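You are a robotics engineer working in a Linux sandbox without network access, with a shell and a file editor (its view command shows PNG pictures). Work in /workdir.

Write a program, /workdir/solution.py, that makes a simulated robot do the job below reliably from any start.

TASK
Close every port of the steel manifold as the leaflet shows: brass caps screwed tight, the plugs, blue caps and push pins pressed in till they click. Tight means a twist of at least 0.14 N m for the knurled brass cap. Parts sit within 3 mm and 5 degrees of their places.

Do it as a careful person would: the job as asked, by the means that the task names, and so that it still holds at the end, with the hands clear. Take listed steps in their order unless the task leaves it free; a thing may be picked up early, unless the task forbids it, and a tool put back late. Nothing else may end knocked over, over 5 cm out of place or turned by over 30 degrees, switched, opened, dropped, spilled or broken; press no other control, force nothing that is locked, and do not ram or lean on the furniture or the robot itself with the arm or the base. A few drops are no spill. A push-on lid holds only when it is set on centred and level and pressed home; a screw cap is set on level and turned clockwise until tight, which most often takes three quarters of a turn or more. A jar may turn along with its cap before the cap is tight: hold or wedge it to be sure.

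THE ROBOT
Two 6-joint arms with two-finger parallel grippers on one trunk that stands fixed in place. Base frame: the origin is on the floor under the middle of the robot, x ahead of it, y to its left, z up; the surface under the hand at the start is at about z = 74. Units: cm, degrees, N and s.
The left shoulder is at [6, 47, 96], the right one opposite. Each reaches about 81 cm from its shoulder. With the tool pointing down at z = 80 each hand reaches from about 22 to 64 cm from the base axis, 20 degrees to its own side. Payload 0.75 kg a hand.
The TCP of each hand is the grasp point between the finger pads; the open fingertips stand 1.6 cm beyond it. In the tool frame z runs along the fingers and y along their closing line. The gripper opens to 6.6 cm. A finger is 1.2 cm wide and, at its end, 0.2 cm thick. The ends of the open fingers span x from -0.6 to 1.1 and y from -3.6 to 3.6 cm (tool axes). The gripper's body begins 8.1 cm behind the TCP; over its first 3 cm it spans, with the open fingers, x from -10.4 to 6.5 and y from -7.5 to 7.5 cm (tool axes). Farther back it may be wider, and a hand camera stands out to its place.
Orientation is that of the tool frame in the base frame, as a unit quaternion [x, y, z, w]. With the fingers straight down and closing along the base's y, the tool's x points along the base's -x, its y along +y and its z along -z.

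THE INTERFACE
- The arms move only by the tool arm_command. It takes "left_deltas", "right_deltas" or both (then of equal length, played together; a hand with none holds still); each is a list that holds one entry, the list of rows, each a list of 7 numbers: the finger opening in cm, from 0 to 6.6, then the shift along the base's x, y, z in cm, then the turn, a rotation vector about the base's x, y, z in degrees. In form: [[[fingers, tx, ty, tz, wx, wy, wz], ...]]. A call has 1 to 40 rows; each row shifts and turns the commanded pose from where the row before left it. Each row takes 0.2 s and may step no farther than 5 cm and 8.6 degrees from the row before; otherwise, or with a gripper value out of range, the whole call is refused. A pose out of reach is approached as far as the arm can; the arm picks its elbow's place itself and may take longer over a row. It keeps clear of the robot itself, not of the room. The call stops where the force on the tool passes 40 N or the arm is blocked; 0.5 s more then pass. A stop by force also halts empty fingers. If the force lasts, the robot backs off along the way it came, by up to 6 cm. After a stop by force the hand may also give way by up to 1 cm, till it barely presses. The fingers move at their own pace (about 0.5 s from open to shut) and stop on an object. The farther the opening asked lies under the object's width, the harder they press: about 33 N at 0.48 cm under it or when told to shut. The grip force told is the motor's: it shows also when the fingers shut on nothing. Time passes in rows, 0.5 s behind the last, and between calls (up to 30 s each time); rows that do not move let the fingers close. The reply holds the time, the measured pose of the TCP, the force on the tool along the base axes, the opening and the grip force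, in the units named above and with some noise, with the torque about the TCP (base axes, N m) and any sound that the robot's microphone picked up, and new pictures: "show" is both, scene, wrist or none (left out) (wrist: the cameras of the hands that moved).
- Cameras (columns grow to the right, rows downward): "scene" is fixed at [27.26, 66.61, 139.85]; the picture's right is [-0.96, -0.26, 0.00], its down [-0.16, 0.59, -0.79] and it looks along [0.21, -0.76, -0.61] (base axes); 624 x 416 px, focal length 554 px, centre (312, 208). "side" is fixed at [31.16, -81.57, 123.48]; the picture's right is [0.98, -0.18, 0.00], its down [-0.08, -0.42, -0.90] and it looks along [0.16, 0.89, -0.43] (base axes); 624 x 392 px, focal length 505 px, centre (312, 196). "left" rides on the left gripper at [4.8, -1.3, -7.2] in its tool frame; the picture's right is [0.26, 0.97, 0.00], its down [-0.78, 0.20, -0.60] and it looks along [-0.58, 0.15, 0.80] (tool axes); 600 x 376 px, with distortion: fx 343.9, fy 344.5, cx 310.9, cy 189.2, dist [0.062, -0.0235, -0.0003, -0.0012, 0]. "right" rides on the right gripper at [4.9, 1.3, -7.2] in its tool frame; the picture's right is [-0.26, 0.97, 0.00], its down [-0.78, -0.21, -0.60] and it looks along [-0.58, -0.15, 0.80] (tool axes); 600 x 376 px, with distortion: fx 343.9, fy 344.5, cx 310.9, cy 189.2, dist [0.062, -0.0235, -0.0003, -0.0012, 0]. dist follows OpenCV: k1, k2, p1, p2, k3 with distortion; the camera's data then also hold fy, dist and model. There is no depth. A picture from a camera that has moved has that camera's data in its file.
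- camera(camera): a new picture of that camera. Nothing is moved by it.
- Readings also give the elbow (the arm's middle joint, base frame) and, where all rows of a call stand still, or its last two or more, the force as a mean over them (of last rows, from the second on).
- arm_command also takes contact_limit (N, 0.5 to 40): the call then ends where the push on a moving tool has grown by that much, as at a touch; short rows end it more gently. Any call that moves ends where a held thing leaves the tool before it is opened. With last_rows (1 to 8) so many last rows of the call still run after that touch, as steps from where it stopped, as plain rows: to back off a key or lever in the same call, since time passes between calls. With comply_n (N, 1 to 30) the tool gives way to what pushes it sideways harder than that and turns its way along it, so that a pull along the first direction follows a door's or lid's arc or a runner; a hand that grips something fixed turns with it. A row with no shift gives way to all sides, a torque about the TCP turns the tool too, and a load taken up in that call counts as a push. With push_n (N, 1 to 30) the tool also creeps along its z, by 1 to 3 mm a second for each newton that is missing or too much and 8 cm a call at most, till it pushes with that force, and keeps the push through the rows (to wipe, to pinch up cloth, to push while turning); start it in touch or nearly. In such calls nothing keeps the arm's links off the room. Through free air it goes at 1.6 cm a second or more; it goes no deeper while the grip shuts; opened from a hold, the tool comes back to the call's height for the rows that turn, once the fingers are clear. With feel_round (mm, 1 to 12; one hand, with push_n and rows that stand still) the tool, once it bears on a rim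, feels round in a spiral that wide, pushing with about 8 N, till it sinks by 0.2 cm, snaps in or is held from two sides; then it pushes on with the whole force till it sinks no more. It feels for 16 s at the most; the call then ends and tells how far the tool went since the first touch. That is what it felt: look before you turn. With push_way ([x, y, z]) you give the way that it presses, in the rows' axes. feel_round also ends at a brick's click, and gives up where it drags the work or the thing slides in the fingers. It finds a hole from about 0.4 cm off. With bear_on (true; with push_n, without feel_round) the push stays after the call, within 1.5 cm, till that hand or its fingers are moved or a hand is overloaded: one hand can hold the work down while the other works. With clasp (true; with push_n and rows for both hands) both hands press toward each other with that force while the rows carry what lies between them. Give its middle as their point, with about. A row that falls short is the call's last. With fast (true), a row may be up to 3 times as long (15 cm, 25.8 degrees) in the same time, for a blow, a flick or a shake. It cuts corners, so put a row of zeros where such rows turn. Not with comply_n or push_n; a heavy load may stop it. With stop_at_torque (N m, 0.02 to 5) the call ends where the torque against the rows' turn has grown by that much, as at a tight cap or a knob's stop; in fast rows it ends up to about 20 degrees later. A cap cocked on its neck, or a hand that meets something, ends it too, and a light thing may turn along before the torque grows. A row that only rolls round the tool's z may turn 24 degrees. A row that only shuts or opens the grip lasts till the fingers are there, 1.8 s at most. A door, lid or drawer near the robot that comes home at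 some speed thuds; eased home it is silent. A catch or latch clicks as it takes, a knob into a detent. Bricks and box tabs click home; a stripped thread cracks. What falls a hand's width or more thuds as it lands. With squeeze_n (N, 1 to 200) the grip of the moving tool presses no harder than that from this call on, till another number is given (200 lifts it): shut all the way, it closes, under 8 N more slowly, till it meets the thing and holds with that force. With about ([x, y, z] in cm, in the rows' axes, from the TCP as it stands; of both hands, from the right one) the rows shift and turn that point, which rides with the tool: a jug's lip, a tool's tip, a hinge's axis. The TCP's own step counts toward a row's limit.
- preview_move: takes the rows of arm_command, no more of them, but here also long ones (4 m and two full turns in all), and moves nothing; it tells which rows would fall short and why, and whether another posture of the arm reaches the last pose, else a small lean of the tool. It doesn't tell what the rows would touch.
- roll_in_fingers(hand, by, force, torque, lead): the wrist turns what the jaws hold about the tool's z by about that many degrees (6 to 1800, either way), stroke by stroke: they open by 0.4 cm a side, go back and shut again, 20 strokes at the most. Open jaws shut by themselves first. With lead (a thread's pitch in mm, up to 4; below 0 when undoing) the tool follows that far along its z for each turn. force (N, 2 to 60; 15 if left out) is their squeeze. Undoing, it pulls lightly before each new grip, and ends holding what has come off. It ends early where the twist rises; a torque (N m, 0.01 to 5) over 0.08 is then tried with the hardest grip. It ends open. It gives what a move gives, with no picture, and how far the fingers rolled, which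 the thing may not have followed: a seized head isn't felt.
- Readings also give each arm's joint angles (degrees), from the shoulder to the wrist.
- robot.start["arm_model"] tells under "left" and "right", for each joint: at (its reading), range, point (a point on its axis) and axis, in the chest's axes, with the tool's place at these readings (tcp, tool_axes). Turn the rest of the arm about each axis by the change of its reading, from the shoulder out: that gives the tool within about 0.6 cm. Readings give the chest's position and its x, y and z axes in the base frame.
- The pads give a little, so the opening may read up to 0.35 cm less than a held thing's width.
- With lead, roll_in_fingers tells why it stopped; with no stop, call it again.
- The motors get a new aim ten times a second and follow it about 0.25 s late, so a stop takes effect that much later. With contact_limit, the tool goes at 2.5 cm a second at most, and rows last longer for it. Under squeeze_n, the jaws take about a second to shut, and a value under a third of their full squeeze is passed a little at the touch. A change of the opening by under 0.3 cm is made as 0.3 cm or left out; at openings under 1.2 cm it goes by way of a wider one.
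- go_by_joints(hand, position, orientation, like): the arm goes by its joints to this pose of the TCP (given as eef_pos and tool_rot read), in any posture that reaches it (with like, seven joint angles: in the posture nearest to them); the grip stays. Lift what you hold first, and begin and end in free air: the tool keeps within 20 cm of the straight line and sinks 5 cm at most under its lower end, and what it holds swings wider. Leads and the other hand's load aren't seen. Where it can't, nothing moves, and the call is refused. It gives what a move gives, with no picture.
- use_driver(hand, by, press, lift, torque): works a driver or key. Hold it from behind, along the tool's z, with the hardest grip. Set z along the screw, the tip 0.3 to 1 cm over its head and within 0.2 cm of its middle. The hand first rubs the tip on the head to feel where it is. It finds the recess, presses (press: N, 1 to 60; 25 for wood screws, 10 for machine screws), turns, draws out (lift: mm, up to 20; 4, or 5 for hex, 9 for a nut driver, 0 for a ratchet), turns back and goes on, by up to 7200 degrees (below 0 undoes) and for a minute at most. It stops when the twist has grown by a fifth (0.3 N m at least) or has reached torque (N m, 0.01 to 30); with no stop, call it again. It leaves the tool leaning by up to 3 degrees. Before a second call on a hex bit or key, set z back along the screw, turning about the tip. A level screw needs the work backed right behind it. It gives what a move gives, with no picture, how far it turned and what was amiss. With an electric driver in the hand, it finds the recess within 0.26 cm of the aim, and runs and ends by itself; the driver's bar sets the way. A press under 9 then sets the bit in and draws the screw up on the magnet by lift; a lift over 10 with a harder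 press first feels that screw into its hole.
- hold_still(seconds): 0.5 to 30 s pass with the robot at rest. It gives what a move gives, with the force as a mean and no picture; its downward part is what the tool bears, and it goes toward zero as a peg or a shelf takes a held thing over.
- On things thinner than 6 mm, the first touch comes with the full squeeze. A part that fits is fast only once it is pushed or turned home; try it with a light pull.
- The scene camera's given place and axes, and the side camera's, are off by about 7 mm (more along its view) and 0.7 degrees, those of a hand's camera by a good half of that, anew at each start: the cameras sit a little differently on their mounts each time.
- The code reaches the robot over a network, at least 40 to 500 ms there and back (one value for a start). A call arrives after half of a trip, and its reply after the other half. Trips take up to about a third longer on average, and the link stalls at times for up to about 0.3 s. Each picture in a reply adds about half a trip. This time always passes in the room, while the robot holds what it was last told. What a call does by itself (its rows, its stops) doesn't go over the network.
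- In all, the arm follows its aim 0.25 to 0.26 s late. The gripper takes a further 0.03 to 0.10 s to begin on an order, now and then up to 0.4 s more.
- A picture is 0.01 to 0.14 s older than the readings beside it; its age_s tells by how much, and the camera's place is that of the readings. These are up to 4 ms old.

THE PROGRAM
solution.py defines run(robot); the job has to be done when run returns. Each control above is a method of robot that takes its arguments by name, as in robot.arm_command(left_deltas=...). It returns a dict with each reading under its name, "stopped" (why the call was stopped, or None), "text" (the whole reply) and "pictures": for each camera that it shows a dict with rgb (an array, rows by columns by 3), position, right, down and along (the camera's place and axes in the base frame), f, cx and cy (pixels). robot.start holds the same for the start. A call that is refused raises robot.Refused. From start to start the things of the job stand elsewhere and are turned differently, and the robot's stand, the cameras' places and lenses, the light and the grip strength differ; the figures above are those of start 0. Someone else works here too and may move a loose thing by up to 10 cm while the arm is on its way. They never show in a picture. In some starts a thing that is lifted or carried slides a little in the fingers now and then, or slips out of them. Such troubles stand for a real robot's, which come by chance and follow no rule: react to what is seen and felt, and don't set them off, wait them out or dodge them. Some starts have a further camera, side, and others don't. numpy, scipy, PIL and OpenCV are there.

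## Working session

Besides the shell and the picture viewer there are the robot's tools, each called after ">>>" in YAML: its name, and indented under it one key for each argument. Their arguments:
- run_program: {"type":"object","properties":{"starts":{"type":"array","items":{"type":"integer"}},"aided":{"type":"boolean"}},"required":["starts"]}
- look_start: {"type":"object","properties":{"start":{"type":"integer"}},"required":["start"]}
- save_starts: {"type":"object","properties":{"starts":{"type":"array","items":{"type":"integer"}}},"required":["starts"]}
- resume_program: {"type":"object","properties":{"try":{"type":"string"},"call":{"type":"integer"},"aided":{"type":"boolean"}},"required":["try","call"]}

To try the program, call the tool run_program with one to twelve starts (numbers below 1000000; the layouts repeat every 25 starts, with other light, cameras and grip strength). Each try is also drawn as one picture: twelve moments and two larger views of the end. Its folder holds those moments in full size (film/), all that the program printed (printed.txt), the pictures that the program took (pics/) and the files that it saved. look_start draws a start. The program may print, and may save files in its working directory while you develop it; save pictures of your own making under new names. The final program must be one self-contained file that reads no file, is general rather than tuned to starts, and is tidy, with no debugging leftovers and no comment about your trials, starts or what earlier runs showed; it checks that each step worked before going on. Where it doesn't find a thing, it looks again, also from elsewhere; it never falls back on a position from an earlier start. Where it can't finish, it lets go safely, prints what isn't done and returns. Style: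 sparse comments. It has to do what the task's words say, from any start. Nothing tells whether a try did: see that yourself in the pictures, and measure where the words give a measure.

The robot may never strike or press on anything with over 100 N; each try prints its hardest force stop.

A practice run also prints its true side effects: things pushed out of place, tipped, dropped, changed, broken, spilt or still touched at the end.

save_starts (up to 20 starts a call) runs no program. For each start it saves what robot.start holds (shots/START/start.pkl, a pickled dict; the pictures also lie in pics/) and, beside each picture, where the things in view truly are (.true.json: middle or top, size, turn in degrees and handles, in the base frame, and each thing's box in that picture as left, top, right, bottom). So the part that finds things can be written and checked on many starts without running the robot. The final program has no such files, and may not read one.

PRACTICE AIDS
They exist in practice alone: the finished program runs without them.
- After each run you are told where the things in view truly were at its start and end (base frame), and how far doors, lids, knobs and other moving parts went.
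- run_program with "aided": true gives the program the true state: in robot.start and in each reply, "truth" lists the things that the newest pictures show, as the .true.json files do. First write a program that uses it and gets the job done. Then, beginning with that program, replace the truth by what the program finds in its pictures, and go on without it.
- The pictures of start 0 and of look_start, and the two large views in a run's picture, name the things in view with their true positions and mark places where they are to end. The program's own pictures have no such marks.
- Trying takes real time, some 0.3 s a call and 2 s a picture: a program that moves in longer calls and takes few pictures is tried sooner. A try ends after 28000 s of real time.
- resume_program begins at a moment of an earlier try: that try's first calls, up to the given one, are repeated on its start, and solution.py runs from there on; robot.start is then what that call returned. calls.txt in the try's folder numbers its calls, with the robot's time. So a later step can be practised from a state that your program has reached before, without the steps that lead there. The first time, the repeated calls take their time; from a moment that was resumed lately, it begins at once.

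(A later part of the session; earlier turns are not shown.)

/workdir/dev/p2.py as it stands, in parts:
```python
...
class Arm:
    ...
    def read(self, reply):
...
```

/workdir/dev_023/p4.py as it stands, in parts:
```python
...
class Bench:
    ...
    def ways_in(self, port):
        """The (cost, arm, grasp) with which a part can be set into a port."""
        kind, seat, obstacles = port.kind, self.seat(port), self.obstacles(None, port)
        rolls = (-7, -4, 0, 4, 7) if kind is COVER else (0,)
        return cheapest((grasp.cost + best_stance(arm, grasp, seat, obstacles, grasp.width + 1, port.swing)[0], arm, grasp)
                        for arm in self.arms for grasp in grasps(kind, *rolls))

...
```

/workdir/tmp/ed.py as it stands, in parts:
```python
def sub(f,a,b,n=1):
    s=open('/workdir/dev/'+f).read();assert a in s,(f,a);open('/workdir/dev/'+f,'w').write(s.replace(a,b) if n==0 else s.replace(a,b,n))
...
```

```bash
cd /workdir; cat dev/p4.py
```

```text
# ---------------------------------------------------------------- planning

NEAREST = 26.0
SHOULDER_LIMIT = 70.0


class Obstacles:
    """The table and upright prisms round the convex bodies on it."""

    def __init__(self, table, bodies):
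        prisms = [(0, 0, 0, 1e3, 1e3, 0, table)]
        for body in bodies:
            plan = body[:, :2].astype(np.float32)
            (centre, radius), (middle, size, angle) = cv2.minEnclosingCircle(plan), cv2.minAreaRect(plan)
            if np.pi * radius ** 2 < size[0] * size[1]:
                prisms.append((*centre, 0, 0, 0, radius, body[:, 2].max()))
            else:
                prisms.append((*middle, np.radians(angle), size[0] / 2, size[1] / 2, 0, body[:, 2].max()))
        self.prisms = np.array(prisms, float)

    def gaps(self, points):
        """The distance of each point (rows) from each prism (columns)."""
        x, y, angle, a, b, radius, top = self.prisms.T
        dx, dy, over = points[:, :1] - x, points[:, 1:2] - y, points[:, 2:] - top
        u = np.abs(dx * np.cos(angle) + dy * np.sin(angle)) - a
        v = np.abs(dy * np.cos(angle) - dx * np.sin(angle)) - b
        beside = np.hypot(u.clip(0), v.clip(0)) - radius
        return np.hypot(beside.clip(0), over.clip(0))

    def room(self, points, p, R):
        """The least gap to each prism of points on the tool; far from the fingertips a gap counts less."""
        placed = p + points @ R.T
        low = placed[:, 2] < self.prisms[:, 6].max() + 3
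        doubt = 1 + 0.1 * np.linalg.norm(points[low] - vec(0, 0, 1.7), axis=1)
        return (self.gaps(placed[low]) / doubt[:, None]).min(0, initial=3.0)


class Grasp(Part):
    """An upright part in the tool's frame; a strong roll, for nooks, goes with narrower margins."""

    def __init__(self, kind, tilt, roll=0.0, back=0.0):
        nook = abs(roll) > 9
        self.width = self.least = kind.width
        self.opening = min(kind.width + (1.2 if nook else 1.9), 6.6)
        x, R = 0.27 + 0.4 * min(tilt / 45, 1), lean(0, tilt, roll)
        height = kind.low - 0.2 * nook + (0.75 - x) * np.sin(np.radians(tilt)) + self.opening / 2 * abs(R[2, 1])
        super().__init__(kind, vec(x, 0, 1.74) - R.T @ vec(-back, 0, height), R.T)
        self.pivot = kind.height - 0.4
        self.cost = ((tilt - 10) / 9 if kind is BRASS else tilt / 45) ** 2 + 0.1 * back ** 2 + abs(roll) / 3


class Clasp(Part):
    """A fallen part in the tool's frame, with its waist between the fingertips; R is the tool's turn in its frame."""

    def __init__(self, kind, R, back=0.0):
        depth = 1.55 if kind in (COVER, PIN) else 1.38
        super().__init__(kind, vec(0.25, 0, depth) - R.T @ vec(back, 0, kind.waist), R.T)
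        self.square = abs(R[1, 1]) > 0.999
        self.width = kind.girth if self.square else np.ptp(kind.points @ R[:, 1])
        self.least = self.width if self.square else 0.8
        self.opening, self.pivot = min(self.width + (1.6 if self.square else 1.1), 6.6), kind.waist
        self.cost = 0.1 * abs(back) + 5 * abs(R[2, 1] * R[1, 1])


@lru_cache(maxsize=None)
def grasps(kind, *rolls):
    backs = (-0.5, 1.2, kind.points[:, 0].max() - 0.95) if kind.oblong else (0.0,)
    return [Grasp(kind, tilt, roll, back) for roll in rolls for back in backs for tilt in range(8, 53, 4)]


def pinched(held, pivot):
    """A part in the tool's frame as the closing pads centre it and square it up."""
    axis = held.R[:, 2]
    R = held.R if held.kind.oblong else turn(np.degrees(np.cross(axis, unit(axis * (1, 0, 1))))) @ held.R
    return Part(held.kind, (held.t + pivot * axis) * (1, 0, 1) - pivot * R[:, 2], R)


def tool_for(held, t, R):
    """The tool's pose that gives the held part the pose (t, R)."""
    tool = R @ held.R.T
    return t - tool @ held.t, tool


def strain(arm, p, R):
    """How awkward a pose is for the arm."""
    if R[2, 2] > -0.5:
        return np.inf
    q = arm.chain.joints(p, R)
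    if not 14 < q[4] < 120 or abs(q[3]) > 100 or abs(q[5]) > 160 or q[2] < arm.chain.CRANK + 5 \
            or min(p[0], p[0] - arm.chain.hand * R[0, 2]) < NEAREST:
        return np.inf
    if q[1] > 58:
        read = arm.joints_for(p, R, 1)
        q[1:3] = read[1] + max(arm.calibration.joint_offsets(arm)[1], 0), read[2]
    spare, bend = SHOULDER_LIMIT - q[1], q[2] - arm.chain.CRANK
    if spare < 0.8 or bend < 16:
        return np.inf
    return 6 / spare + (30 / bend) ** 3 + (q[3] / 70) ** 2 + (12 / q[4]) ** 2 + (q[5] / 200) ** 2


def best_stance(arm, held, part, obstacles, opening, swing=0.0, least_room=0.12):
    """The (cost, turn) that the tool best holds the part with, of the turns that leave it as it is."""
    if part.kind.oblong or 5 < part.tilt < 175:
        stances = [part.R, part.R @ rz(180)]
    else:
        ways = arm.chain.way_to(part.t) + (np.arange(-16, 17, 8) if swing else np.arange(-120, 121, 5))
        stances = [rz(way) @ ry(180 * (part.tilt > 90)) for way in ways]
    offsets = np.linspace(-swing, swing, 5) if swing else (0.0,)
    poses = [[tool_for(held, part.t, rz(offset) @ R) for offset in offsets] for R in stances]
    points, best = gripper_points(arm.hand, round(opening, 1)), (np.inf, None)
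    for cost, k in sorted((max(strain(arm, *pose) for pose in sweep), k) for k, sweep in enumerate(poses)):
        if cost >= best[0]:
            break
        sweep = poses[k] + [arm.above(*poses[k][-1], height) for height in (1.5, 3, 4.5)]
        room = np.min([obstacles.room(points, *pose) for pose in sweep], 0)
        if room.min() > least_room:
            best = min(best, (cost + np.sum(0.12 / room ** 2 * (1 - room / 1.2).clip(0)), stances[k]), key=lambda b: b[0])
    return best


def cheapest(options):
    """The possible ones of (cost, ...) options, by cost."""
    return sorted((option for option in options if option[0] < np.inf), key=lambda option: option[0])


def sights(arm, point, obstacles, best_tilt=-10, best_offset=0, distance=25.0):
    """The (cost, tool pose) that show a point in the hand camera."""
    options, points = [], gripper_points(arm.hand, 6.6)
    for tilt in range(-10, 41, 5):
        for offset in range(-60, 61, 15):
            R = lean(arm.chain.way_to(point) + offset, tilt)
            ray = R @ arm.mount[1][:, 2]
            p = point - distance * ray - R @ arm.mount[0]
            cost = strain(arm, p, R) + abs(tilt - best_tilt) / 12 + abs(offset - best_offset) / 40
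            if cost < np.inf and obstacles.room(points, p, R).min() > 1.5:
                blocked = obstacles.gaps(point - np.arange(1.5, 12.0)[:, None] * ray)[:, 1:].min() < 0.3
                options.append((cost + 5 * blocked, (p, R)))
    return cheapest(options)


class Bench:
    """What stands where: the manifold, its closed ports and the loose parts."""

    def __init__(self, calibration, arms):
        self.calibration, self.arms = calibration, arms
        self.loose, self.closed, self.lost, self.doubts = {}, [], set(), []

    @property
    def table(self):
        return self.calibration.x[2] - THICKNESS

    def seat(self, port):
        return port.seat.carried(*self.calibration.manifold())

    def slab(self, shrink=0.0):
        t, M = self.calibration.manifold()
        depth, length = HALF_DEPTH - shrink, HALF_LENGTH - shrink
        return [t + corners((-depth, depth), (-length, length), (-THICKNESS, -shrink)) @ M.T]

    def fittings(self, but=None):
        """The bodies that stand on the manifold."""
        t, M = self.calibration.manifold()
        bodies = [body for port in PORTS if port is not but
                  for body in (port.seat.bodies() + port.stud[:1] if port in self.closed else port.stud)]
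        return [t + body @ M.T for body in bodies]

    def others(self, but=None):
        """The bodies of the loose parts."""
        return [body for part in self.loose if part not in self.with_load(but) for body in part.bodies()]

    def with_load(self, part):
        """A part and the pins that it bears."""
        bears = part is not None and part.kind is HOLDER
        return [part] + [pin for pin in self.loose if bears and any(self.same(pin, place) for place in pins_in(part))]

    def holder(self):
        return next((part for part in self.loose if part.kind is HOLDER), None)

    def forget(self, part):
        for gone in self.with_load(part):
            self.loose.pop(gone, None)

    def over_manifold(self, point):
        t, M = self.calibration.manifold()
        return bool(np.all(np.abs((point - t) @ M)[:2] < (HALF_DEPTH, HALF_LENGTH)))

    def floor_at(self, point):
        return self.table + THICKNESS * self.over_manifold(point)

    def floors(self):
        """The levels that a part can come to rest on."""
        top = self.table + THICKNESS
        return [self.table, self.table + COVER.height, self.table + HOLDER.height, top, top + PLATE[2], top + COVER.height]

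    def obstacles(self, part=None, port=None):
        return Obstacles(self.table, self.slab() + self.fittings(port) + self.others(part))

    def clear_view(self, view, part):
        """The view with all but one part as screens."""
        return view.behind(self.slab() + self.fittings() + self.others(part))

    def fallen(self, part):
        """Whether a part is not simply standing on the mat or in the holder."""
        return part.tilt > 5 or part.t[2] > self.table + HOLDER.height * (part.kind is PIN) + 0.6

    def note(self, view):
        """Brings the standing parts up to date with a picture."""
        fallen = [part for part in self.loose if self.fallen(part)]
        view = view.behind(self.slab(0.15) + self.fittings() + [body for part in fallen for body in part.bodies()])
        found = [(part, score) for part, score in detect(view, self.table)
                 if self.in_bounds(part.t) and not any(self.same(part, other) for other in fallen)]
        masks = colour_masks(view)[0]
        for old in [part for part in self.loose if part not in fallen]:
            whole = view.silhouette([view.local(body) for body in old.bodies()[old.kind is PIN:]])
            shape, bare = whole & ~view.hidden, masks[None] | masks[HOLDER] & (old.kind is PIN)
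            if not any(self.same(old, part) for part, _ in found) and norm(old.t - view.t) < 42 \
                    and view.shows(view.project(old.middle), 12) and (shape & bare).sum() > 0.45 * whole.sum():
                say(1, 'gone', old.kind.name, old.t)
                del self.loose[old]
        for part, score in found:
            twins = [old for old in self.loose if self.same(old, part)]
            if score > 0.72 and (twins or part.kind not in self.lost) \
                    and all(score > self.loose[old] - 0.05 or norm(old.t - part.t) > 0.8 for old in twins):
                for old in twins:
                    del self.loose[old]
                self.loose[part] = score

    def strays(self, view, kind):
        """The (place, view, blob) of what has a kind's colour and size, and is no part that is known."""
        known = [part for part in self.loose
                 if part.kind is kind or part.kind is not COVER and (kind, part.kind) != (PIN, HOLDER)]
        view = view.behind(self.fittings(VALVE_FACE) + [body for part in known for body in part.bodies()])
        slab = view.local(self.slab()[0])
        top, block = view.silhouette([slab[1::2]], 2), view.silhouette([slab], 2)
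        ground = block | view.silhouette([view.local(body) for body in self.others()])
        if kind is PIN:
            view.hidden = view.hidden | block & ~top
        for blob in patches(view, kind, top, ground):
            place = view.on_level(middle_of(blob), self.table + THICKNESS + kind.waist)[0]
            on_top = self.over_manifold(place) and (blob & ground).sum() > 0.4 * blob.sum()
            if not on_top:
                place = view.on_level(middle_of(blob), self.table + kind.waist)[0]
            size = np.sqrt(blob.sum()) * norm(place - view.t) / view.focal[0] / kind.radius
            if 0.8 < size < 3.4 and self.in_bounds(place):
                seen = view if on_top or view.sees(view.local(place[None]))[0] else view.behind(self.slab())
                yield place, seen, blob

    @staticmethod
    def same(a, b):
        return (a.kind is PIN) == (b.kind is PIN) and norm(a.middle - b.middle) < 0.45 * (a.kind.width + b.kind.width) + 0.6

    def in_bounds(self, t):
        return min(norm(t - arm.chain.shoulder) for arm in self.arms) < 86 and t[0] > 22

    def ways_in(self, port):
        """The (cost, arm, grasp) with which a part can be set into a port."""
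        kind, seat, obstacles = port.kind, self.seat(port), self.obstacles(None, port)
        rolls = (-9, -7, -4, 0, 4, 7, 9) if kind is COVER else (0,)
        return cheapest((grasp.cost + best_stance(arm, grasp, seat, obstacles, grasp.width + 1, port.swing)[0], arm, grasp)
                        for arm in self.arms for grasp in grasps(kind, *rolls))

    def ways_up(self, part):
        """The (cost, arm, grasp) with which a loose part can be taken up; the tight ways only where no other works."""
        kind, obstacles = part.kind, self.obstacles(part)
        if part.tilt > 5:
            backs = (-2.4, 0, 2.4) if kind.oblong else (0,)
            square = [Clasp(kind, lean(0, tilt), back) for tilt in range(-180, 180, 5) for back in backs]
            skew = [Clasp(kind, part.R.T @ lean(way, tilt, roll))
                    for way in range(0, 360, 10) for tilt in range(0, 51, 10) for roll in (-15, 0, 15)]
            tiers = (square, 0.1), (square, 0.02), ([clasp for clasp in skew if clasp.width < 5.8], 0.05)
        elif kind.oblong:
            tiers = (grasps(kind, 0), 0.12), (grasps(kind, -7, 7), 0.05)
        else:
            tiers = (grasps(kind, 0), 0.12), (grasps(kind, -18, -10, 10, 18), 0.12), (grasps(kind, -25, -18, 18, 25), 0.02)
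        for choice, room in tiers:
            ways = cheapest((grasp.cost + best_stance(arm, grasp, part, obstacles, grasp.opening, 0, room)[0], arm, grasp)
                            for arm in self.arms for grasp in choice)
            if ways:
                return ways
        return []

    def spots(self, kind, part):
        """Free places on the mat, the handiest first."""
        t, M = self.calibration.manifold()
        grid = np.array([(x, y, self.table) for x in np.arange(33, 58, 2.0) for y in np.arange(-30, 31, 2.0)])
        gaps = self.obstacles(part).gaps(grid)[:, 1:].min(1) - kind.radius
        cost = np.linalg.norm(grid[:, :2] - vec(t[0] - 15, t[1] / 2), axis=1) / 10 + 8 / gaps.clip(0.1)
        return [grid[k] for k in np.argsort(cost) if gaps[k] > 2.0]

    def plans(self, port):
        """The next moves toward closing a port, the best first: (cost, arm, grasp, part, where to set it down or None)."""
        kind, plans = port.kind, []
        parts = [part for part in self.loose if part.kind is kind]
        astray = [part for part in parts if (part.tilt > 100 if kind is PIN else self.fallen(part))]
        for part in astray:
            plans = plans or self.turnings(part)
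        if plans:
            return plans
        endings, parts = self.ways_in(port)[:12], [part for part in parts if part not in astray]
        for part in parts:
            obstacles = self.obstacles(part)
            plans += [(cost + best_stance(arm, grasp, part, obstacles, grasp.opening)[0], arm, grasp, part, None)
                      for cost, arm, grasp in endings]
        if endings and min([plan[0] for plan in plans], default=np.inf) > endings[0][0] + (12 if kind is PIN else 4):
            if kind is PIN:
                parts = [part for part in parts if self.fallen(part)] \
                    + [part for part in self.loose if len(self.with_load(part)) > 1]
            plans += [plan for part in parts for plan in self.relays(part, endings[:12 if part.kind is PIN else 2])]
        return cheapest(plans)

    def relays(self, part, endings):
        """Plans that first carry a part to where one of the endings can take it, or its pins, up."""
        kind, obstacles, plans, starts = part.kind, self.obstacles(part), [], self.ways_up(part)[:3]
        turns = [rz(yaw) @ part.R for yaw in {COVER: range(0, 180, 15), PIN: range(0, 360, 20)}.get(kind, (0,))]
        for spot in self.spots(kind, part)[:150 if starts else 0]:
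            for there in (resting(kind, spot, R) for R in turns):
                rest = max(min(cost + best_stance(arm, grasp, wanted, obstacles, grasp.opening)[0] for cost, arm, grasp in endings)
                           for wanted in (pins_in(there) if kind is HOLDER else [there]))
                if rest < np.inf:
                    plans += [(3 + rest + cost + best_stance(arm, grasp, there, obstacles, grasp.width + 1)[0] / 2,
                               arm, grasp, part, there) for cost, arm, grasp in starts]
            if len({tuple(plan[4].middle.round(1)) for plan in plans if plan[0] < np.inf}) >= (25 if kind is COVER else 8):
                break
        return plans

    def turnings(self, part):
        """Plans that lay a fallen part on a free spot, turned as far toward upright as one grasp allows."""
        kind, obstacles, starts = part.kind, self.obstacles(part), self.ways_up(part)[:30]
        spots, shorts = self.spots(kind, part)[:16:4], (0, 10, 20) if kind in (BRASS, BLUE) else (0, 8)
        goals = [[(rest + short, (short / 8) ** 2) for short in shorts] for rest in kind.rests if rest < part.tilt - 30]
        if not all(grasp.least == grasp.width for _, _, grasp in starts):
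            goals = []
        for goal in goals + [[(part.tilt, 0)]]:
            places = [(extra, resting(kind, spot, rz(yaw) @ ry(tilt))) for tilt, extra in goal for spot in spots
                      for yaw in (range(0, 360, 20) if tilt % 180 or kind.oblong else (0,))]
            plans = cheapest((extra + cost + best_stance(arm, grasp, there, obstacles, grasp.width + 1)[0], arm, grasp, part, there)
                             for extra, there in places for cost, arm, grasp in starts)
            if plans:
                return plans
        return []
```

```bash
cd /workdir; cat dev/p5.py
```

```text
# ---------------------------------------------------------------- the job

# For the left arm, mirrored for the right: (place from the manifold's middle, tilt, swing).
CALIBRATION_POSES = (((-12, 8, 15), 0, 0), ((-8, 4, 13), 15, 0), ((-6, 2, 10), 15, 20), ((-3, 3, 7), 22, 0),
                     ((-4, 10, 8), 32, -10), ((-3, 3, 6), 40, -15))
# For the left arm, mirrored for the right: (place, heading, tilt).
SURVEY_POSES = (((44, 32, 100), -5, -10), ((50, 20, 99), -35, -5), ((28, 18, 100), -25, -5), ((26, 7, 100), -15, -5),
                ((26, 34, 100), -10, -5))
SURVEY_SHIFTS = ((0, 0, 0), (6, -5, -3), (1, 7, 2))
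PARKED = (32, 40, 100)
# Aims round a port: away from the shoulder, and sideways.
SEARCH = ((0, 0), (-0.2, 0), (0.2, 0), (0, 0.2), (0, -0.2), (-0.45, 0), (0.45, 0))
PITCH = 0.21
ATTEMPTS = 16


class Job:
    def __init__(self, robot):
        self.robot = robot
        self.calibration = Calibration()
        self.arms = [Arm(robot, hand, self.calibration) for hand in HANDS]
        self.bench = Bench(self.calibration, self.arms)
        self.borrowed = None

    # ------------------------------------------------------------ getting about

    def travel(self, arm, p, R):
        """Takes the tool to a pose, over whatever stands in the way, with the other arm parked."""
        for other in self.arms:
            if other is not arm:
                self.park(other)
        self.fly(arm, p, R)

    def park(self, arm):
        p = vec(*PARKED) * arm.mirror
        if norm(arm.pose()[0] - p) > 5:
            self.fly(arm, p, lean(arm.chain.way_to(p), 0))

    def fly(self, arm, p, R):
        bench, start = self.bench, arm.pose()
        obstacles = Obstacles(bench.table + 2.6, bench.slab() + bench.fittings() + bench.others())
        points = np.concatenate([gripper_points(arm.hand, round(arm.width, 1))] + (arm.held.bodies() if arm.held else []))
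        for level in np.arange(min(start[0][2], p[2]), 112, 1.0):
            ends = [(vec(*t[:2], max(t[2], level)), turned) for t, turned in (start, (p, R))]
            a, b = (arm.chain.joints(*end) for end in ends)
            poses = [arm.chain.pose(q) for q in np.linspace(a, b, int(np.abs(b - a).max() / 4) + 2)]
            if all(obstacles.room(points, *pose).min() > 1.2 for pose in poses):
                break
        if ends[0][0][2] > start[0][2] + 0.2:
            arm.move(ends[0], step=1.5)
        arm.move(*poses[1:], step=4.0)
        if ends[1][0][2] > p[2] + 0.2:
            arm.move((p, R), step=1.5)

    # ------------------------------------------------------------ looking

    def find_manifold(self):
        views = [View(picture) for picture in self.robot.start["pictures"].values()]
        _, middle, yaw, _ = search_manifold(views, vec(50, 0, 74 + THICKNESS), 19, range(-30, 31, 5), cell=0.5)
        self.calibration.x[:4] = np.r_[middle, yaw]
        for arm in self.arms:
            TAG[0] = 'calibrate'
            arm.grip(6.6)
            if not any(self.calibrate(arm, vec(*shift)) for shift in ((0, 0, 0), (-4, 4, 3), (-4, -6, 3))):
                raise Trouble(f"the {arm.hand} camera does not find the manifold")
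            for view in self.survey(arm):
                self.bench.note(view)
        say(1, 'manifold', self.calibration.x[:4])

    def calibrate(self, arm, shift):
        """Looks at the manifold from several sides, to learn where the arm truly is."""
        calibration, seen = self.calibration, 0
        for place, tilt, swing in CALIBRATION_POSES:
            t, M = calibration.manifold()
            p = t + (place + shift) * arm.mirror
            R = lean(arm.chain.way_to(p) + swing * arm.mirror[1], tilt)
            p -= unit(p - arm.chain.shoulder) * max(arm.chain.wrist_distance(p, R) - 58, 0)
            self.travel(arm, p, R)
            if not seen and not arm.find_mount():
                continue
            view, guesses = arm.look(), [None]
            if not seen:
                _, middle, yaw, scale = search_manifold([view], t, 9, calibration.x[3] + np.arange(-12, 13, 2),
                                                        (0.9, 0.95, 1, 1.05, 1.1))
                middle = view.t + (middle - view.t) / scale
                guesses = [np.r_[M.T @ (middle - t) + (x, y, 0), 0, 0, yaw - calibration.x[3]]
                           for x in (0, -1, 1) for y in (0, -1, 1)]
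            seen += calibration.observe(arm, view.behind(self.bench.fittings()) if seen else view,
                                        (14, 10, 6, 4, 3, 2), guesses, 0.68)
        return seen >= 4

    def look_from(self, arm, pose):
        arm.opening = 6.6
        self.travel(arm, *pose)
        return arm.look()

    def survey(self, arm, shift=(0, 0, 0)):
        """Yields views of one side of the bench."""
        for place, way, tilt in SURVEY_POSES:
            TAG[0] = 'survey'
            yield self.look_from(arm, ((vec(*place) + shift) * arm.mirror, lean(way * arm.mirror[1], tilt)))

    def look_at(self, arms, point, *wishes):
        """A view of a place on the bench, or None if no arm can take one."""
        TAG[0] = 'inspect'
        obstacles = self.bench.obstacles(next((part for part in self.bench.loose if norm(part.middle - point) < 0.1), None))
        for arm in arms:
            for _, pose in sights(arm, point, obstacles, *wishes):
                return self.look_from(arm, pose)
        return None

    def inspect(self, arm, part):
        """Gives a standing part as a fresh look shows it, if it is still there."""
        bench, view = self.bench, self.look_at([arm], part.middle)
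        if view:
            bench.note(view)
        part = next((new for new in bench.loose if new.kind is part.kind and norm(new.t - part.t) < 1.2), None)
        if part and view and part.kind is PIN:
            seen, fit = fit_part(bench.clear_view(view, part), part, (0.5, 0.5, 0.02), (0.01,) * 3, (8, 5, 3, 2))
            say(1, 'pin', fit.hits, fit.share, fit.x[:3], true(arm, seen))
            if fit.share > 0.6:
                part.t = seen.t
        return part

    def examine(self, arms, kind, point):
        """Looks at a stray from three sides; gives it as a part of that kind, and how well that fits."""
        bench, looks = self.bench, []
        for tilt, offset in ((-10, 0), (15, -50), (15, 50), (0, -25), (0, 25)):
            view = self.look_at(arms, point, tilt, offset, 20) if len(looks) < 3 else None
            near = [stray for stray in bench.strays(view, kind) if norm(stray[0] - point) < 5] if view else []
            if near:
                point, *look = max(near, key=lambda stray: stray[2].sum())
                looks.append(look)
        if len(looks) < 2:
            return None, 0.0
        part, score = pose_of(kind, looks, bench.floors())
        say(1, 'examined', kind.name, len(looks), score, part.t, part.tilt, heading(part.R[:, 2]), true(arms[0], part))
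        return part, score

    def search(self, kind, point=None, shift=(0, 0, 0)):
        """Looks for a part that is not known: round a point, if one is given, then all over the bench."""
        bench, tried, best = self.bench, [], (None, 0.5)

        def by_reach(place):
            return sorted(self.arms, key=lambda arm: norm(place - arm.chain.shoulder))

        def views():
            for wishes in () if point is None else ((-10, 0, 28), (0, -45, 32), (0, 45, 32)):
                yield self.look_at(by_reach(point), point, *wishes)
            for arm in self.arms if point is None else by_reach(point):
                yield from self.survey(arm, shift)

        for view in filter(None, views()):
            known = sum(part.kind is kind for part in bench.loose)
            bench.note(view)
            if sum(part.kind is kind for part in bench.loose) > known:
                return
            for place in [stray[0] for stray in bench.strays(view, kind)]:
                if best[1] < 0.7 and all(norm(place - other) > 2.5 for other in tried):
                    tried.append(place)
                    best = max(best, self.examine(by_reach(place), kind, place), key=lambda pair: pair[1])
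            if best[1] >= 0.7:
                break
        if best[0]:
            say(0, 'found', best[1], best[0].t.round(), round(best[0].tilt), true(self.arms[0], best[0])[7:26], true(self.arms[1], best[0])[-3:])
            bench.loose[best[0]] = best[1]
            bench.lost.discard(kind)

    def watch(self, arm, port=None):
        """Looks where the held part sits in the fingers and, near a port, where the manifold is."""
        self.feel(arm)
        view, (p, R) = arm.look(), arm.pose()
        askew = 0.3 + 25 * abs(arm.grasp.R[1, 2])
        for leeway, reaches in ((1, (6, 4, 3, 2)), (2.5, (20, 12, 6, 3, 2))):
            seen, fit = fit_part(view, arm.held.carried(p, R), leeway * vec(0.15, 0.03, 0.15),
                                 leeway * vec(askew, 4, askew), reaches, R)
            if fit.share > 0.6 and fit.hits > 20:
                arm.held = seen.within(p, R)
                break
        say(1, 'held', leeway, fit.hits, fit.share, fit.x, 'at', seen.t, true(arm, seen))
        if port:
            self.calibration.observe(arm, view.behind(self.bench.fittings() + arm.held.carried(p, R).bodies()), (6, 4, 3, 2))

    @staticmethod
    def feel(arm):
        if not arm.holds():
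            raise Trouble(f"the {arm.held.kind.name} does not sit in the fingers")

    # ------------------------------------------------------------ handling

    @staticmethod
    def stance(arm, held, part, obstacles, opening, swing=0.0):
        R = best_stance(arm, held, part, obstacles, opening, swing, 0.02)[1]
        if R is None:
            raise Trouble(f"the {arm.hand} arm has no room for the {part.kind.name}")
        return R

    def pick(self, arm, grasp, part):
        bench, kind = self.bench, part.kind
        TAG[0] = 'pick ' + kind.name
        seen, leeway = Part(kind, part.t, self.stance(arm, grasp, part, bench.obstacles(part), grasp.opening)), 0.5
        arm.opening, yaw = grasp.opening, 10 if kind.oblong or 5 < part.tilt < 175 else 0.01
        self.travel(arm, *arm.above(*tool_for(grasp, seen.t, seen.R), 5))
        for height in (3.2, 1.7, 0.7, 0):
            arm.sink(*tool_for(grasp, seen.t, seen.R), [height])
            view = bench.clear_view(arm.look(), part)
            if height > 2 and not view.shows(view.project(seen.bodies()[-1])).all():
                continue
            new, fit = fit_part(view, Part(kind, (*seen.t[:2], part.t[2]), seen.R), (leeway, leeway, 0.06),
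                                (0.01, 0.01, yaw * leeway), (20, 12, 6, 3, 2) if leeway > 0.3 else (8, 5, 3, 2))
            say(1, 'sink', height, fit.hits, fit.share, fit.x, 'at', new.t, true(arm, new))
            if fit.share > (0.5 if leeway > 0.3 else 0.4) and fit.hits >= 15:
                seen, leeway = new, leeway / 2.5
            elif height < 2 and (leeway > 0.3 or fit.share < 0.2):
                raise Trouble(f"the {kind.name} is no longer where it was")
        arm.held, arm.grasp = pinched(seen.within(*arm.pose()), grasp.pivot), grasp
        arm.shut()
        say(1, 'gripped', arm.width, 'off', arm.held.t - grasp.t, turn_of(arm.held.R @ grasp.R.T))
        if not arm.holds():
            arm.held = None
            arm.grip(grasp.opening)
            raise Trouble(f"the fingers missed the {kind.name}")
        bench.forget(part)
        p, R = arm.pose()
        arm.move((p + 3 * UP, R), step=0.6)
        self.watch(arm)

    def descend(self, arm, place, R, heights, port=None):
        """Takes the held part down to where place() says, as the pictures correct it."""
        for height in heights:
            arm.sink(*tool_for(arm.held, place(), R), [height])
            self.watch(arm, port)
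        arm.sink(*tool_for(arm.held, place(), R), [0])

    @staticmethod
    def let_go(arm):
        """Opens the fingers and lifts them off."""
        arm.held = None
        arm.grip(min(arm.width + 1.1, 6.6))
        p, R = arm.pose()
        arm.move((p + 2.2 * UP, R), step=0.5)

    def set_down(self, arm, there):
        """Sets the held part down and looks how it has come to rest."""
        bench, kind = self.bench, there.kind
        TAG[0] = 'set down'
        R = self.stance(arm, arm.held, there, bench.obstacles(), arm.grasp.width + 1)
        self.travel(arm, *arm.above(*tool_for(arm.held, there.t, R), 4.4))
        self.descend(arm, lambda: there.t, R, (2.5, 1, 0.4))
        arm.move(tool_for(arm.held, there.t - 0.1 * UP, R), still=2)
        self.let_go(arm)
        if isinstance(arm.grasp, Clasp) or there.tilt > 5:
            bench.lost.add(kind)
        self.search(kind, there.middle)

    def gap(self, arm, port):
        """How far the held part is from its seat."""
        return arm.held.carried(*arm.pose()).t - self.bench.seat(port).t

    def lower(self, arm, port, R, offset):
        """Lowers the held part toward its seat, till it meets resistance."""
        seat, bottom = self.bench.seat(port).t + offset, 0.5 * (port.kind is BRASS)
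        for level in np.linspace(port.depth, bottom, int((port.depth - bottom) / 0.36) + 2)[1:]:
            arm.move(tool_for(arm.held, seat + level * UP, R), still=2)
            say(1, 'lower', level, self.gap(arm, port), arm.sounds)
            if self.gap(arm, port)[2] > level + 0.3:
                break

    def press(self, arm, port, R, offset, forces):
        """Presses ever harder, till the part clicks."""
        p, tool = tool_for(arm.held, self.bench.seat(port).t + offset, R)
        for force in forces:
            if "snap" not in arm.sounds:
                arm.follow([(vec(*p[:2], arm.pose()[0][2] - 0.05), tool)], load=-force * UP, still=3)
                say(1, 'press', force, self.gap(arm, port), arm.sounds, arm.stopped)
                self.feel(arm)
                if arm.stopped:
                    break

    def enter(self, arm, port, R):
        """Feels for the port round the aim, till the part has sunk onto or into it."""
        bench, kind = self.bench, port.kind
        outward = rz(arm.chain.way_to(bench.seat(port).t))
        self.travel(arm, *arm.above(*tool_for(arm.held, bench.seat(port).t + port.depth * UP, R), 4.4))
        for k, (ahead, aside) in enumerate(SEARCH):
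            offset = outward @ vec(ahead, aside, 0)
            self.descend(arm, lambda: bench.seat(port).t + offset + port.depth * UP, R,
                         (1.1, 0.4) if k else (3.2, 2, 1, 0.4), port)
            say(1, 'entry', self.gap(arm, port))
            arm.sounds = ""
            self.lower(arm, port, R, offset)
            self.press(arm, port, R, offset, (2, 5, 8) if kind in (RED, YELLOW) else (2, 5))
            if self.gap(arm, port)[2] < max(port.depth - 0.38, 0.22):
                return
            say(int(k > 0), 'missed', port.name, self.gap(arm, port))
            arm.ease(1.8)
        raise Trouble(f"the {kind.name} does not find its port")

    def screw(self, arm, port, R):
        """Turns the cap home in strokes that swing the leaning tool round its axis; tells whether it took."""
        seat, grasp, swing, twists = self.bench.seat(port).t, arm.held, port.swing, []
        height = float(np.clip(self.gap(arm, port)[2] - 0.1, 0.4, 0.7))

        def pose(angle, lift=0.0):
            return tool_for(grasp, seat + max(height + lift, 0) * UP, rz(angle) @ R)

        for stroke in range(20):
            if stroke:
                arm.held = None
                arm.grip(BRASS.width + 1.2)
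                arm.move(*[pose(swing * share, lift) for share, lift in ((-1, 0.5), (-0.5, 0.8), (0, 1), (0.5, 1), (1.1, 1))])
                arm.sink(*pose(swing), (0.4, 0))
                arm.shut()
                if abs(arm.width - BRASS.width) > 0.4:
                    raise Trouble("the brass cap has come off")
            arm.follow([pose(swing - angle, -PITCH * angle / 360) for angle in np.arange(5, 2 * swing + 1, 5)],
                       still=2, stop_at_torque=0.35)
            gap = grasp.carried(*arm.pose()).t - seat
            if not stroke and (gap[2] > port.depth - 0.35 or norm(gap[:2]) > 0.45):
                return False
            twists.append(0.35 if arm.stopped else arm.twist(8))
            height = max(height - PITCH * swing / 180, 0)
            say(1, 'stroke', stroke, twists[-1], gap, arm.force, arm.stopped)
            if stroke >= 13 and np.median(twists[-4:]) > max(np.median(twists[:8]) + 0.07, 0.18):
                say(1, 'twists', ' '.join(str(int(100 * t)) for t in twists))
                return True
        say(0, 'NOT TIGHT', np.array(twists))
        self.bench.doubts.append(f"the brass cap on {port.name} was not felt to be tight")
        return True

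    def seated(self, arm, port):
        """Looks whether the part that was let go sits in its place."""
        bench, seat = self.bench, self.bench.seat(port)
        for _ in range(2):
            view = arm.look().behind(bench.slab() + bench.fittings(port))
            seen, fit = fit_part(view, seat, (0.06, 0.06, 0.35), (1, 1, 1), (12, 6, 3, 2))
            say(1, 'SEATED', port.name, fit.hits, fit.share, fit.x[:3], true(arm, seen))
            if fit.share > 0.5 and norm(seen.t - seat.t) < 0.25:
                return True
            p, R = arm.pose()
            arm.opening = 6.6
            arm.move((p + 2 * UP, R), step=1.0)
            self.calibration.observe(arm, arm.look().behind(bench.fittings() + seat.bodies()), (6, 4, 3, 2))
        return False

    def fit_into(self, arm, port):
        bench, kind = self.bench, port.kind
        TAG[0] = 'fit ' + port.name
        for attempt in range(3):
            R = self.stance(arm, arm.held, bench.seat(port), bench.obstacles(None, port), kind.width + 1, port.swing)
            self.enter(arm, port, rz(port.swing) @ R)
            if kind not in (BRASS, COVER):
                self.press(arm, port, R, np.zeros(3), range(8, 28 + 3 * attempt, 3))
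            if kind is COVER or (self.screw(arm, port, R) if kind is BRASS else "snap" in arm.sounds):
                break
            say(0, 'again', port.name, self.gap(arm, port))
            arm.ease(2.5)
            self.watch(arm)
        else:
            raise Trouble(f"the {kind.name} does not go home")
        arm.ease(0.05)
        self.let_go(arm)
        if not self.seated(arm, port):
            if kind is COVER:
                raise Trouble("the cover does not lie flat")
            say(0, 'NOT SEATED', port.name)
            bench.doubts.append(f"the {kind.name} at {port.name} was not seen to sit in its place")
        bench.closed.append(port)

    def recover(self, arm, part):
        """Frees the fingers after a mishap and looks where the part has got to."""
        bench, (p, R) = self.bench, arm.pose()
        say(1, 'recover', arm.hand, p, arm.width)
        bench.forget(part)
        if arm.held and arm.width > 0.4:
            arm.ease(2.5)
            seen = arm.held.carried(p, R)
            turned = seen.R if seen.tilt > 20 else rz(heading(seen.R[:, 0]))
            return self.set_down(arm, resting(part.kind, bench.spots(part.kind, None)[0], turned))
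        arm.held = None
        arm.grip(min(arm.width + 1.1, 6.6) if arm.opening == 0 else arm.opening)
        arm.ease(3)
        bench.lost.add(part.kind)
        self.search(part.kind, vec(*p[:2], bench.floor_at(p) + 1))

    # ------------------------------------------------------------ the steps

    def look_again(self, kind, shift):
        """Looks afresh for the parts of a kind, when no move will do."""
        bench = self.bench
        fallen = [part for part in bench.loose if part.kind is kind and bench.fallen(part)]
        for part in fallen:
            bench.forget(part)
            bench.lost.add(kind)
            self.search(kind, part.middle, shift)
        if not fallen:
            self.search(HOLDER if kind is PIN and not bench.holder() else kind, None, shift)

    def persist(self, kind, planner, last_step):
        """Carries out the planner's moves, mending what goes wrong, till the last step is done."""
        bench, shifts, mishap, misses = self.bench, list(SURVEY_SHIFTS), None, 0
        for _ in range(ATTEMPTS):
            try:
                if mishap:
                    self.recover(*mishap)
                plans, mishap = planner(), None
                if not plans:
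                    say(0, 'no plan', kind.name, [(p.t, round(p.tilt)) for p in self.bench.loose if p.kind is kind])
                    if not shifts:
                        break
                    self.look_again(kind, shifts.pop(0))
                    continue
                cost, arm, grasp, part, there = plans[min(misses ** 2 // 2, len(plans) - 1)]
                say(1, 'PLAN', kind.name, cost, arm.hand, np.degrees(np.arccos(-grasp.R[2, 2])), grasp.R[1, 2], part.t, there and (there.t, there.tilt))
                part = part if bench.fallen(part) else self.inspect(arm, part)
                if part is None:
                    continue
                if part.kind is HOLDER and not self.borrowed:
                    self.borrowed = arm, grasp, part
                mishap, misses = (arm, part), misses + 1
                self.pick(arm, grasp, part)
                misses = 0
                if there is None:
                    return last_step(arm)
                self.set_down(arm, there)
                mishap = None
            except Trouble as trouble:
                say(0, 'TROUBLE', str(trouble)[:100])
        raise Trouble(f"no {kind.name} could be brought to its place")

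    def close(self, port):
        self.persist(port.kind, lambda: self.bench.plans(port), lambda arm: self.fit_into(arm, port))

    def put_back(self):
        """Returns the pins' holder to where it stood."""
        arm, grasp, home = self.borrowed

        def planner():
            return [(0, arm, grasp, part, None) for part in self.bench.loose if part.kind is HOLDER]

        self.persist(HOLDER, planner, lambda arm: self.set_down(arm, home))
        self.borrowed = None


def main(robot):
    job = Job(robot)
    job.find_manifold()
    say(1, [(p.kind.name, p.t, round(s, 2)) for p, s in job.bench.loose.items()])
    for step in STEPS:
        for port in step:
            job.close(port)
        if job.borrowed:
            job.put_back()
    for arm in job.arms:
        job.park(arm)
    say(0, 'doubts', job.bench.doubts)
```

```bash
cd /workdir; cat dev/hook.py dev/x2.py; cat tmp/sd; cat tmp/ed.py
```

```text
# ---- dev only
import pickle, traceback, time
np.set_printoptions(precision=2, suppress=True, linewidth=200)
LOG = []
TAG = ['']
NOTES = []
class Spy:
    def __init__(s, robot):
        s._r = robot; s.start = robot.start; s.Refused = robot.Refused
    def __getattr__(s, name):
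        def call(**kw):
            r = getattr(s._r, name)(**kw)
            k = dict(r)
            if k.get('pictures'):
                k['pictures'] = {c: dict(p, rgb=cv2.imencode('.png', p['rgb'])[1]) for c, p in k['pictures'].items()}
            LOG.append((name, TAG[0], kw, k, None)); return r
        return call
SAID = []
def say(level, *a):
    line = f'[{len(LOG)}] ' + ' '.join(str(np.round(x, 2)) if isinstance(x, (float, np.floating)) else str(x) for x in a)
    SAID.append(line)
    if level == 0: print(line)
NAMES = {BRASS: 'knurled brass cap', BLUE: 'thread cap', RED: 'large port plug', YELLOW: 'small port plug', PIN: 'push pin', COVER: 'valve face cover', HOLDER: 'push pin holder'}
def true(arm, part):
    T = arm.reply.get('truth') or []
    if isinstance(T, dict): T = T.get('things', [])
    T = [t for t in T if t['name'] == NAMES[part.kind]]
    if not T: return ''
    mt, M = arm.calibration.manifold(); true_t = vec(55.7, 1 if mt[1] > -4 else -9, 78.5)
    mine = lambda t: mt + M @ (vec(*t['centre']) - true_t)
    t = min(T, key=lambda t: norm(mine(t) - part.t))
    d = mine(t) - part.t - part.R @ vec(0, 0, part.kind.height / 2 - (part.kind is PIN) * .94)
    return f"TRUE-me {d} z{t['foot_top_z']} yaw {t['yaw']} tilt {t['tilt']}"

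def run(robot):
    t0 = time.process_time()
    try: main(Spy(robot))
    except Trouble as t: print('FAILED', t)
    except Exception: print(traceback.format_exc()[-900:])
    finally:
        pickle.dump((dict(robot.start), LOG, NOTES), open('log.pkl', 'wb'))
        open('said.txt', 'w').write('\n'.join(SAID) + '\n')
        print('calls', len(LOG), 'cpu', round(time.process_time() - t0))
try: SOURCE = open(__file__).read()
except Exception: SOURCE = ''

DROPS = {'M1': 3, 'M2': 2, 'valve face': 3}
ATTEMPTS = 30
_fit_into = Job.fit_into
def fit_into(self, arm, port):
    if DROPS.get(port.name):
        DROPS[port.name] -= 1
        rng = np.random.default_rng(int(abs(arm.q).sum() * 1000))
        bench = self.bench
        R = self.stance(arm, arm.held, bench.seat(port), bench.obstacles(None, port), port.kind.width + 1, port.swing)
        entry = tool_for(arm.held, bench.seat(port).t + port.depth * UP, rz(port.swing) @ R)
        goal = arm.above(*entry, 4.4)
        if rng.uniform() < 0.25:
            self.travel(arm, *goal)
            h = rng.uniform(1, 4); arm.sink(*entry, [h]); arm.grip(min(arm.width + 1.0, 6.6)); where = f'over port {h:.1f}'
            p, R0 = arm.pose(); arm.move((p + 3 * UP, R0))
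        else:
            p, R0 = arm.pose()
            arm.move((vec(*p[:2], goal[0][2] - 2), R0), step=1.5)
            poses = arm.path([goal], 2.0)
            k = int(rng.uniform(0.0, 0.9) * len(poses))
            if k: arm.move(*poses[:k])
            where = f'at {arm.pose()[0].round()}'
            arm.opening = min(arm.width + 1.0, 6.6)
            arm.move(*poses[k:k + 4])
        arm.shut()
        raise Trouble('drop ' + where)
    return _fit_into(self, arm, port)
Job.fit_into = fit_into
STEPS = STEPS[:2]
#!/bin/bash
# tmp/sd RUN[_start] lo hi [grep]
r=${1%%_*}; s=${1#*_}; [ "$s" = "$1" ] && s='*'
awk -v lo=$2 -v hi=$3 '{n=substr($1,2)+0; if(n>=lo&&n<=hi)print}' /workdir/runs/$(printf %03d $r)_start$s/said.txt | grep -E "${4:-.}" | sed -E 's/ +/ /g; s/\[ /[/g; s/ \]/]/g; s/; the commanded.*//' | cut -c1-${W:-190}
def sub(f,a,b,n=1):
    s=open('/workdir/dev/'+f).read();assert a in s,(f,a);open('/workdir/dev/'+f,'w').write(s.replace(a,b) if n==0 else s.replace(a,b,n))
def between(f,a,b,new):
    s=open('/workdir/dev/'+f).read();i=s.index(a);j=s.index(b,i) if b else len(s);open('/workdir/dev/'+f,'w').write(s[:i]+new+s[j:])
```

```bash
cd /workdir; cat tmp/pl.py; cat tmp/lg.py; cat tmp/cl.py; cat tmp/at.py
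```

```text
import sys,time; sys.path.insert(0,'/workdir/tmp')
from lg import *
import json
def say(*a):pass
for f in('p1','p2','p3','p4'):exec(open(f'/workdir/dev/{f}.py').read())
src=open('/workdir/tmp/sv.py').read();exec(src[src.index('np.set_print'):src.index('def views')])
class R0:pass
def bench(s):
    r=R0();r.start=pickle.load(open(f'/workdir/shots/{s}/start.pkl','rb'));r.start.setdefault('text','')
    man,parts=truth(s);cal=Calibration();cal.x[:3]=man
    b=Bench(cal,[Arm(r,h,cal) for h in HANDS]);b.loose={p:1 for p in parts}
    for p in parts:
        if p.kind is HOLDER:
            P=[q for q in parts if q.kind is PIN];p.R=rz(heading(P[0].t-P[1].t))
    return b
def tilt(h):return np.degrees(np.arccos(-h.R[2,2]))
def desc(b,arm,held,part,obs,op,sw=0):
    c,w=best_stance(arm,held,part,obs,op,sw,.02);p,R=tool_for(held,part.t,w);w=heading(w[:,0]);q=arm.chain.joints(p,R)
    room=obs.room(gripper_points(arm.hand,round(op,1)),p,R)
    return f'({part.t[0]:.0f},{part.t[1]:.0f}) c{c:.1f} w{wrap(w-arm.chain.way_to(part.t)):.0f} d{arm.chain.wrist_distance(p,R):.1f} q{q[1]:.1f},{q[3]:.0f},{q[4]:.0f} r{room.min():.2f}'
if __name__=='__main__':
  verbose=os.environ.get('V') if 'os' in dir() else __import__('os').environ.get('V')
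  for s in map(int,sys.argv[1:]):
    b=bench(s);t0=time.time();line=[]
    for step in STEPS:
      for port in step:
        for k in range(3):
            plan=(b.plans(port) or [None])[0]
            if plan is None:line.append(f'{port.name}:NONE');break
            c,arm,held,part,there=plan;kind=part.kind
            if verbose:print(s,port.name,arm.hand,f'c{c:.1f} tilt{tilt(held):.0f}',desc(b,arm,held,part,b.obstacles(part),held.opening),'->',
                desc(b,arm,held,there,b.obstacles(part),kind.width+1) if there else desc(b,arm,held,b.seat(port),b.obstacles(part,port),kind.width+1,port.swing))
            line.append(f'{port.name[:2]}{">" if there else ":"}{arm.hand[0]}{tilt(held):.0f}'+(f'r{np.degrees(held.R[1,2]):.0f}' if abs(held.R[1,2])>.01 else '')+(f'[{c:.0f}]' if c>9 else ''))
            for q in b.with_load(part):del b.loose[q]
            if kind is HOLDER:b.loose.update({q:1 for q in pins_in(there)})
            if there is None:break
            b.loose[there]=1
        b.closed.append(port)
    print(s,' '.join(line),f'{time.time()-t0:.0f}s')
import pickle,cv2,numpy as np,sys,glob
def rundir(n):
    n,*s=str(n).split('_'); return sorted(glob.glob(f'/workdir/runs/{int(n):03d}_start'+(s[0] if s else '*')))[0]
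def load(n):
    st,L,N=pickle.load(open(rundir(n)+'/log.pkl','rb'))
    return st,L,N
def picture(L,i,cam=None):
    P=L[i-1][3]['pictures']; cam=cam or [c for c in P if c in('left','right')][0]
    p=dict(P[cam]); p['rgb']=cv2.imdecode(p['rgb'],1); p['cam']=cam
    return p
def sheet(ims,cols,out,scale=1):
    h=max(i.shape[0] for i in ims);w=max(i.shape[1] for i in ims)
    rows=(len(ims)+cols-1)//cols
    S=np.zeros((rows*h,cols*w,3),np.uint8)
    for k,i in enumerate(ims):
        S[k//cols*h:k//cols*h+i.shape[0],k%cols*w:k%cols*w+i.shape[1]]=i
    if scale!=1:S=cv2.resize(S,None,fx=scale,fy=scale,interpolation=cv2.INTER_AREA if scale<1 else cv2.INTER_CUBIC)
    cv2.imwrite(out,S)
def pic(L,i,cam=None,rot=True):
    i=min(withpics(L),key=lambda k:abs(k-i-.1))
    p=picture(L,i,cam)
    im=np.ascontiguousarray(p['rgb'][:,:,::-1])
    if rot and p['cam'] in('left','right'): im=np.ascontiguousarray(im[::-1,::-1])
    cv2.putText(im,f'{i} {L[i-1][1]}',(4,16),0,.55,(0,0,255),2); return im
def withpics(L,a=1,b=10**9):
    return [i+1 for i,l in enumerate(L) if l[3].get('pictures') and a<=i+1<=b]
if __name__=='__main__':
    st,L,N=load(sys.argv[1])
    ims=[]
    for a in sys.argv[4:]:
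        if '-' in a:
            lo,hi=map(int,a.split('-')); ims+=[pic(L,i,list(L[i-1][3]['pictures'])[0]) for i in withpics(L,lo,hi)]
        else:
            i,*c=a.split(':'); ims.append(pic(L,int(i),*c))
    sheet(ims,int(sys.argv[2]),'/workdir/tmp/a.png',float(sys.argv[3]))
import sys; sys.path.insert(0,'/workdir/tmp')
from lg import *
st,L,N=load(sys.argv[1])
for i in range(int(sys.argv[2]),min(int(sys.argv[3]),len(L))+1):
    n,tag,k,r,_=L[i-1];h=[x for x in k if 'deltas' in x]
    h=h[0][:-7] if h else 'left'
    print(i,tag,h,'t',r['t'],'rows',len(k[h+'_deltas'][0]) if h+'_deltas' in k else n,'p',r[h+'_eef_pos'],'w',r[h+'_grip_width'],r[h+'_gripper_force'],'F',r[h+'_wrist_force'],r.get('heard') or '',r.get('stopped') or '')
"""exec'd helper: replay(run,n) -> (G, job, frames)"""
import sys,os; sys.path.insert(0,'/workdir/tmp')
from lg import *
def replay(run,n,sol=None):
    os.environ['SOL']=sol or rundir(run)+'/solution.py'
    sys.argv=[0,run,0,n];E={}
    exec(open('/workdir/tmp/rp.py').read().split("Fit=G['Fit']")[0],E)
    G=E['G'];G['say']=lambda *a:None
    try:G['main'](G['Spy'](E['F']))
    except E['End']:
        tb=sys.exc_info()[2];frames=[]
        while tb:frames.append(tb.tb_frame);tb=tb.tb_next
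    job=next(f.f_locals['job'] for f in frames if 'job' in f.f_locals)
    return G,job,{f.f_code.co_name:f.f_locals for f in frames}
```

```bash
cd /workdir/tmp; python3 - <<'E'
from ed import *
sub('p4.py',"rolls = (-9, -7, -4, 0, 4, 7, 9) if","rolls = (-7, -4, 0, 4, 7) if")
E
cd ..; V=1 python3 tmp/pl.py 0 10 | grep -E "valve|^[0-9]+ M1[:>]"; python3 tmp/pl.py 1 2 3 11 18
```

```text
0 valve face left c12.0 tilt41 (59,24) c3.3 w-70 d52.8 q54.4,-49,57 r0.23 -> (59,1) c4.9 w-49 d58.9 q64.9,-38,55 r0.28
0 M1:l12 M2:r20 va:l41r7[12] ri:l40 le:l36 X:l40 Y:r32 P>r32 P:l24 T>r50r18[16] T:r24 A:r36 L:r28 B:r24 27s
10 valve face left c13.0 tilt16 (53,12) c2.1 w-17 d53.8 q52.3,-7,47 r0.25 -> (33,0) c1.8 w6 d49.1 q44.0,3,37 r0.26
10 valve face right c6.8 tilt36 (33,0) c2.6 w66 d50.4 q49.5,45,54 r0.25 -> (59,-9) c3.4 w54 d58.1 q61.7,37,63 r0.26
10 M1:l28 M2>l12 M2:r12 va>l16[13] va:r36 ri>l36[9] ri:r24 le:r28 X:r36 Y:r16 P>r20 P:l36 T:r28 A:r20 L:r20 B:r36 40s
1 M1:l12 M2>l12 M2:r12 va:l41r7[12] ri:l44 le:l44 X:l36 Y:r32 P>r20 P:l24 T:r48 A:r36 L:r28 B:r24 29s
2 M1:l12 M2>l8 M2:r12 va:l41r7[12] ri:l40 le:l32 X>r12 X:l28 Y:r32 P>r16 P:l24 T:r36 A:r36 L:r28 B:r40 43s
3 M1:l12 M2>l8 M2:r12 va:l41r7[12] ri:l40 le:l32 X:l32 Y:r32 P>r20 P:l24 T:r32 A:r36 L:r28 B:r24 28s
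11 M1:l12 M2>l12 M2:r12 va:l41r7[12] ri:l40 le:l32 X:l36 Y:r28 P>r44 P:l24 T>r46r24[38] T:r24 A:l36 L:r28 B:r24 35s
18 M1:l12 M2>l8 M2:r12 va:l41r7[12] ri:l40 le:l36 X>r8 X:l28 Y:r32 P>r28 P:l24 T:r52[14] A:r36 L:r28 B:r36 38s
```

```bash
cd /workdir; dev/mk p1.py p2.py p3.py p4.py p5.py x2.py; python3 -c "import ast;ast.parse(open('solution.py').read())"
```

```text
(no output)
```

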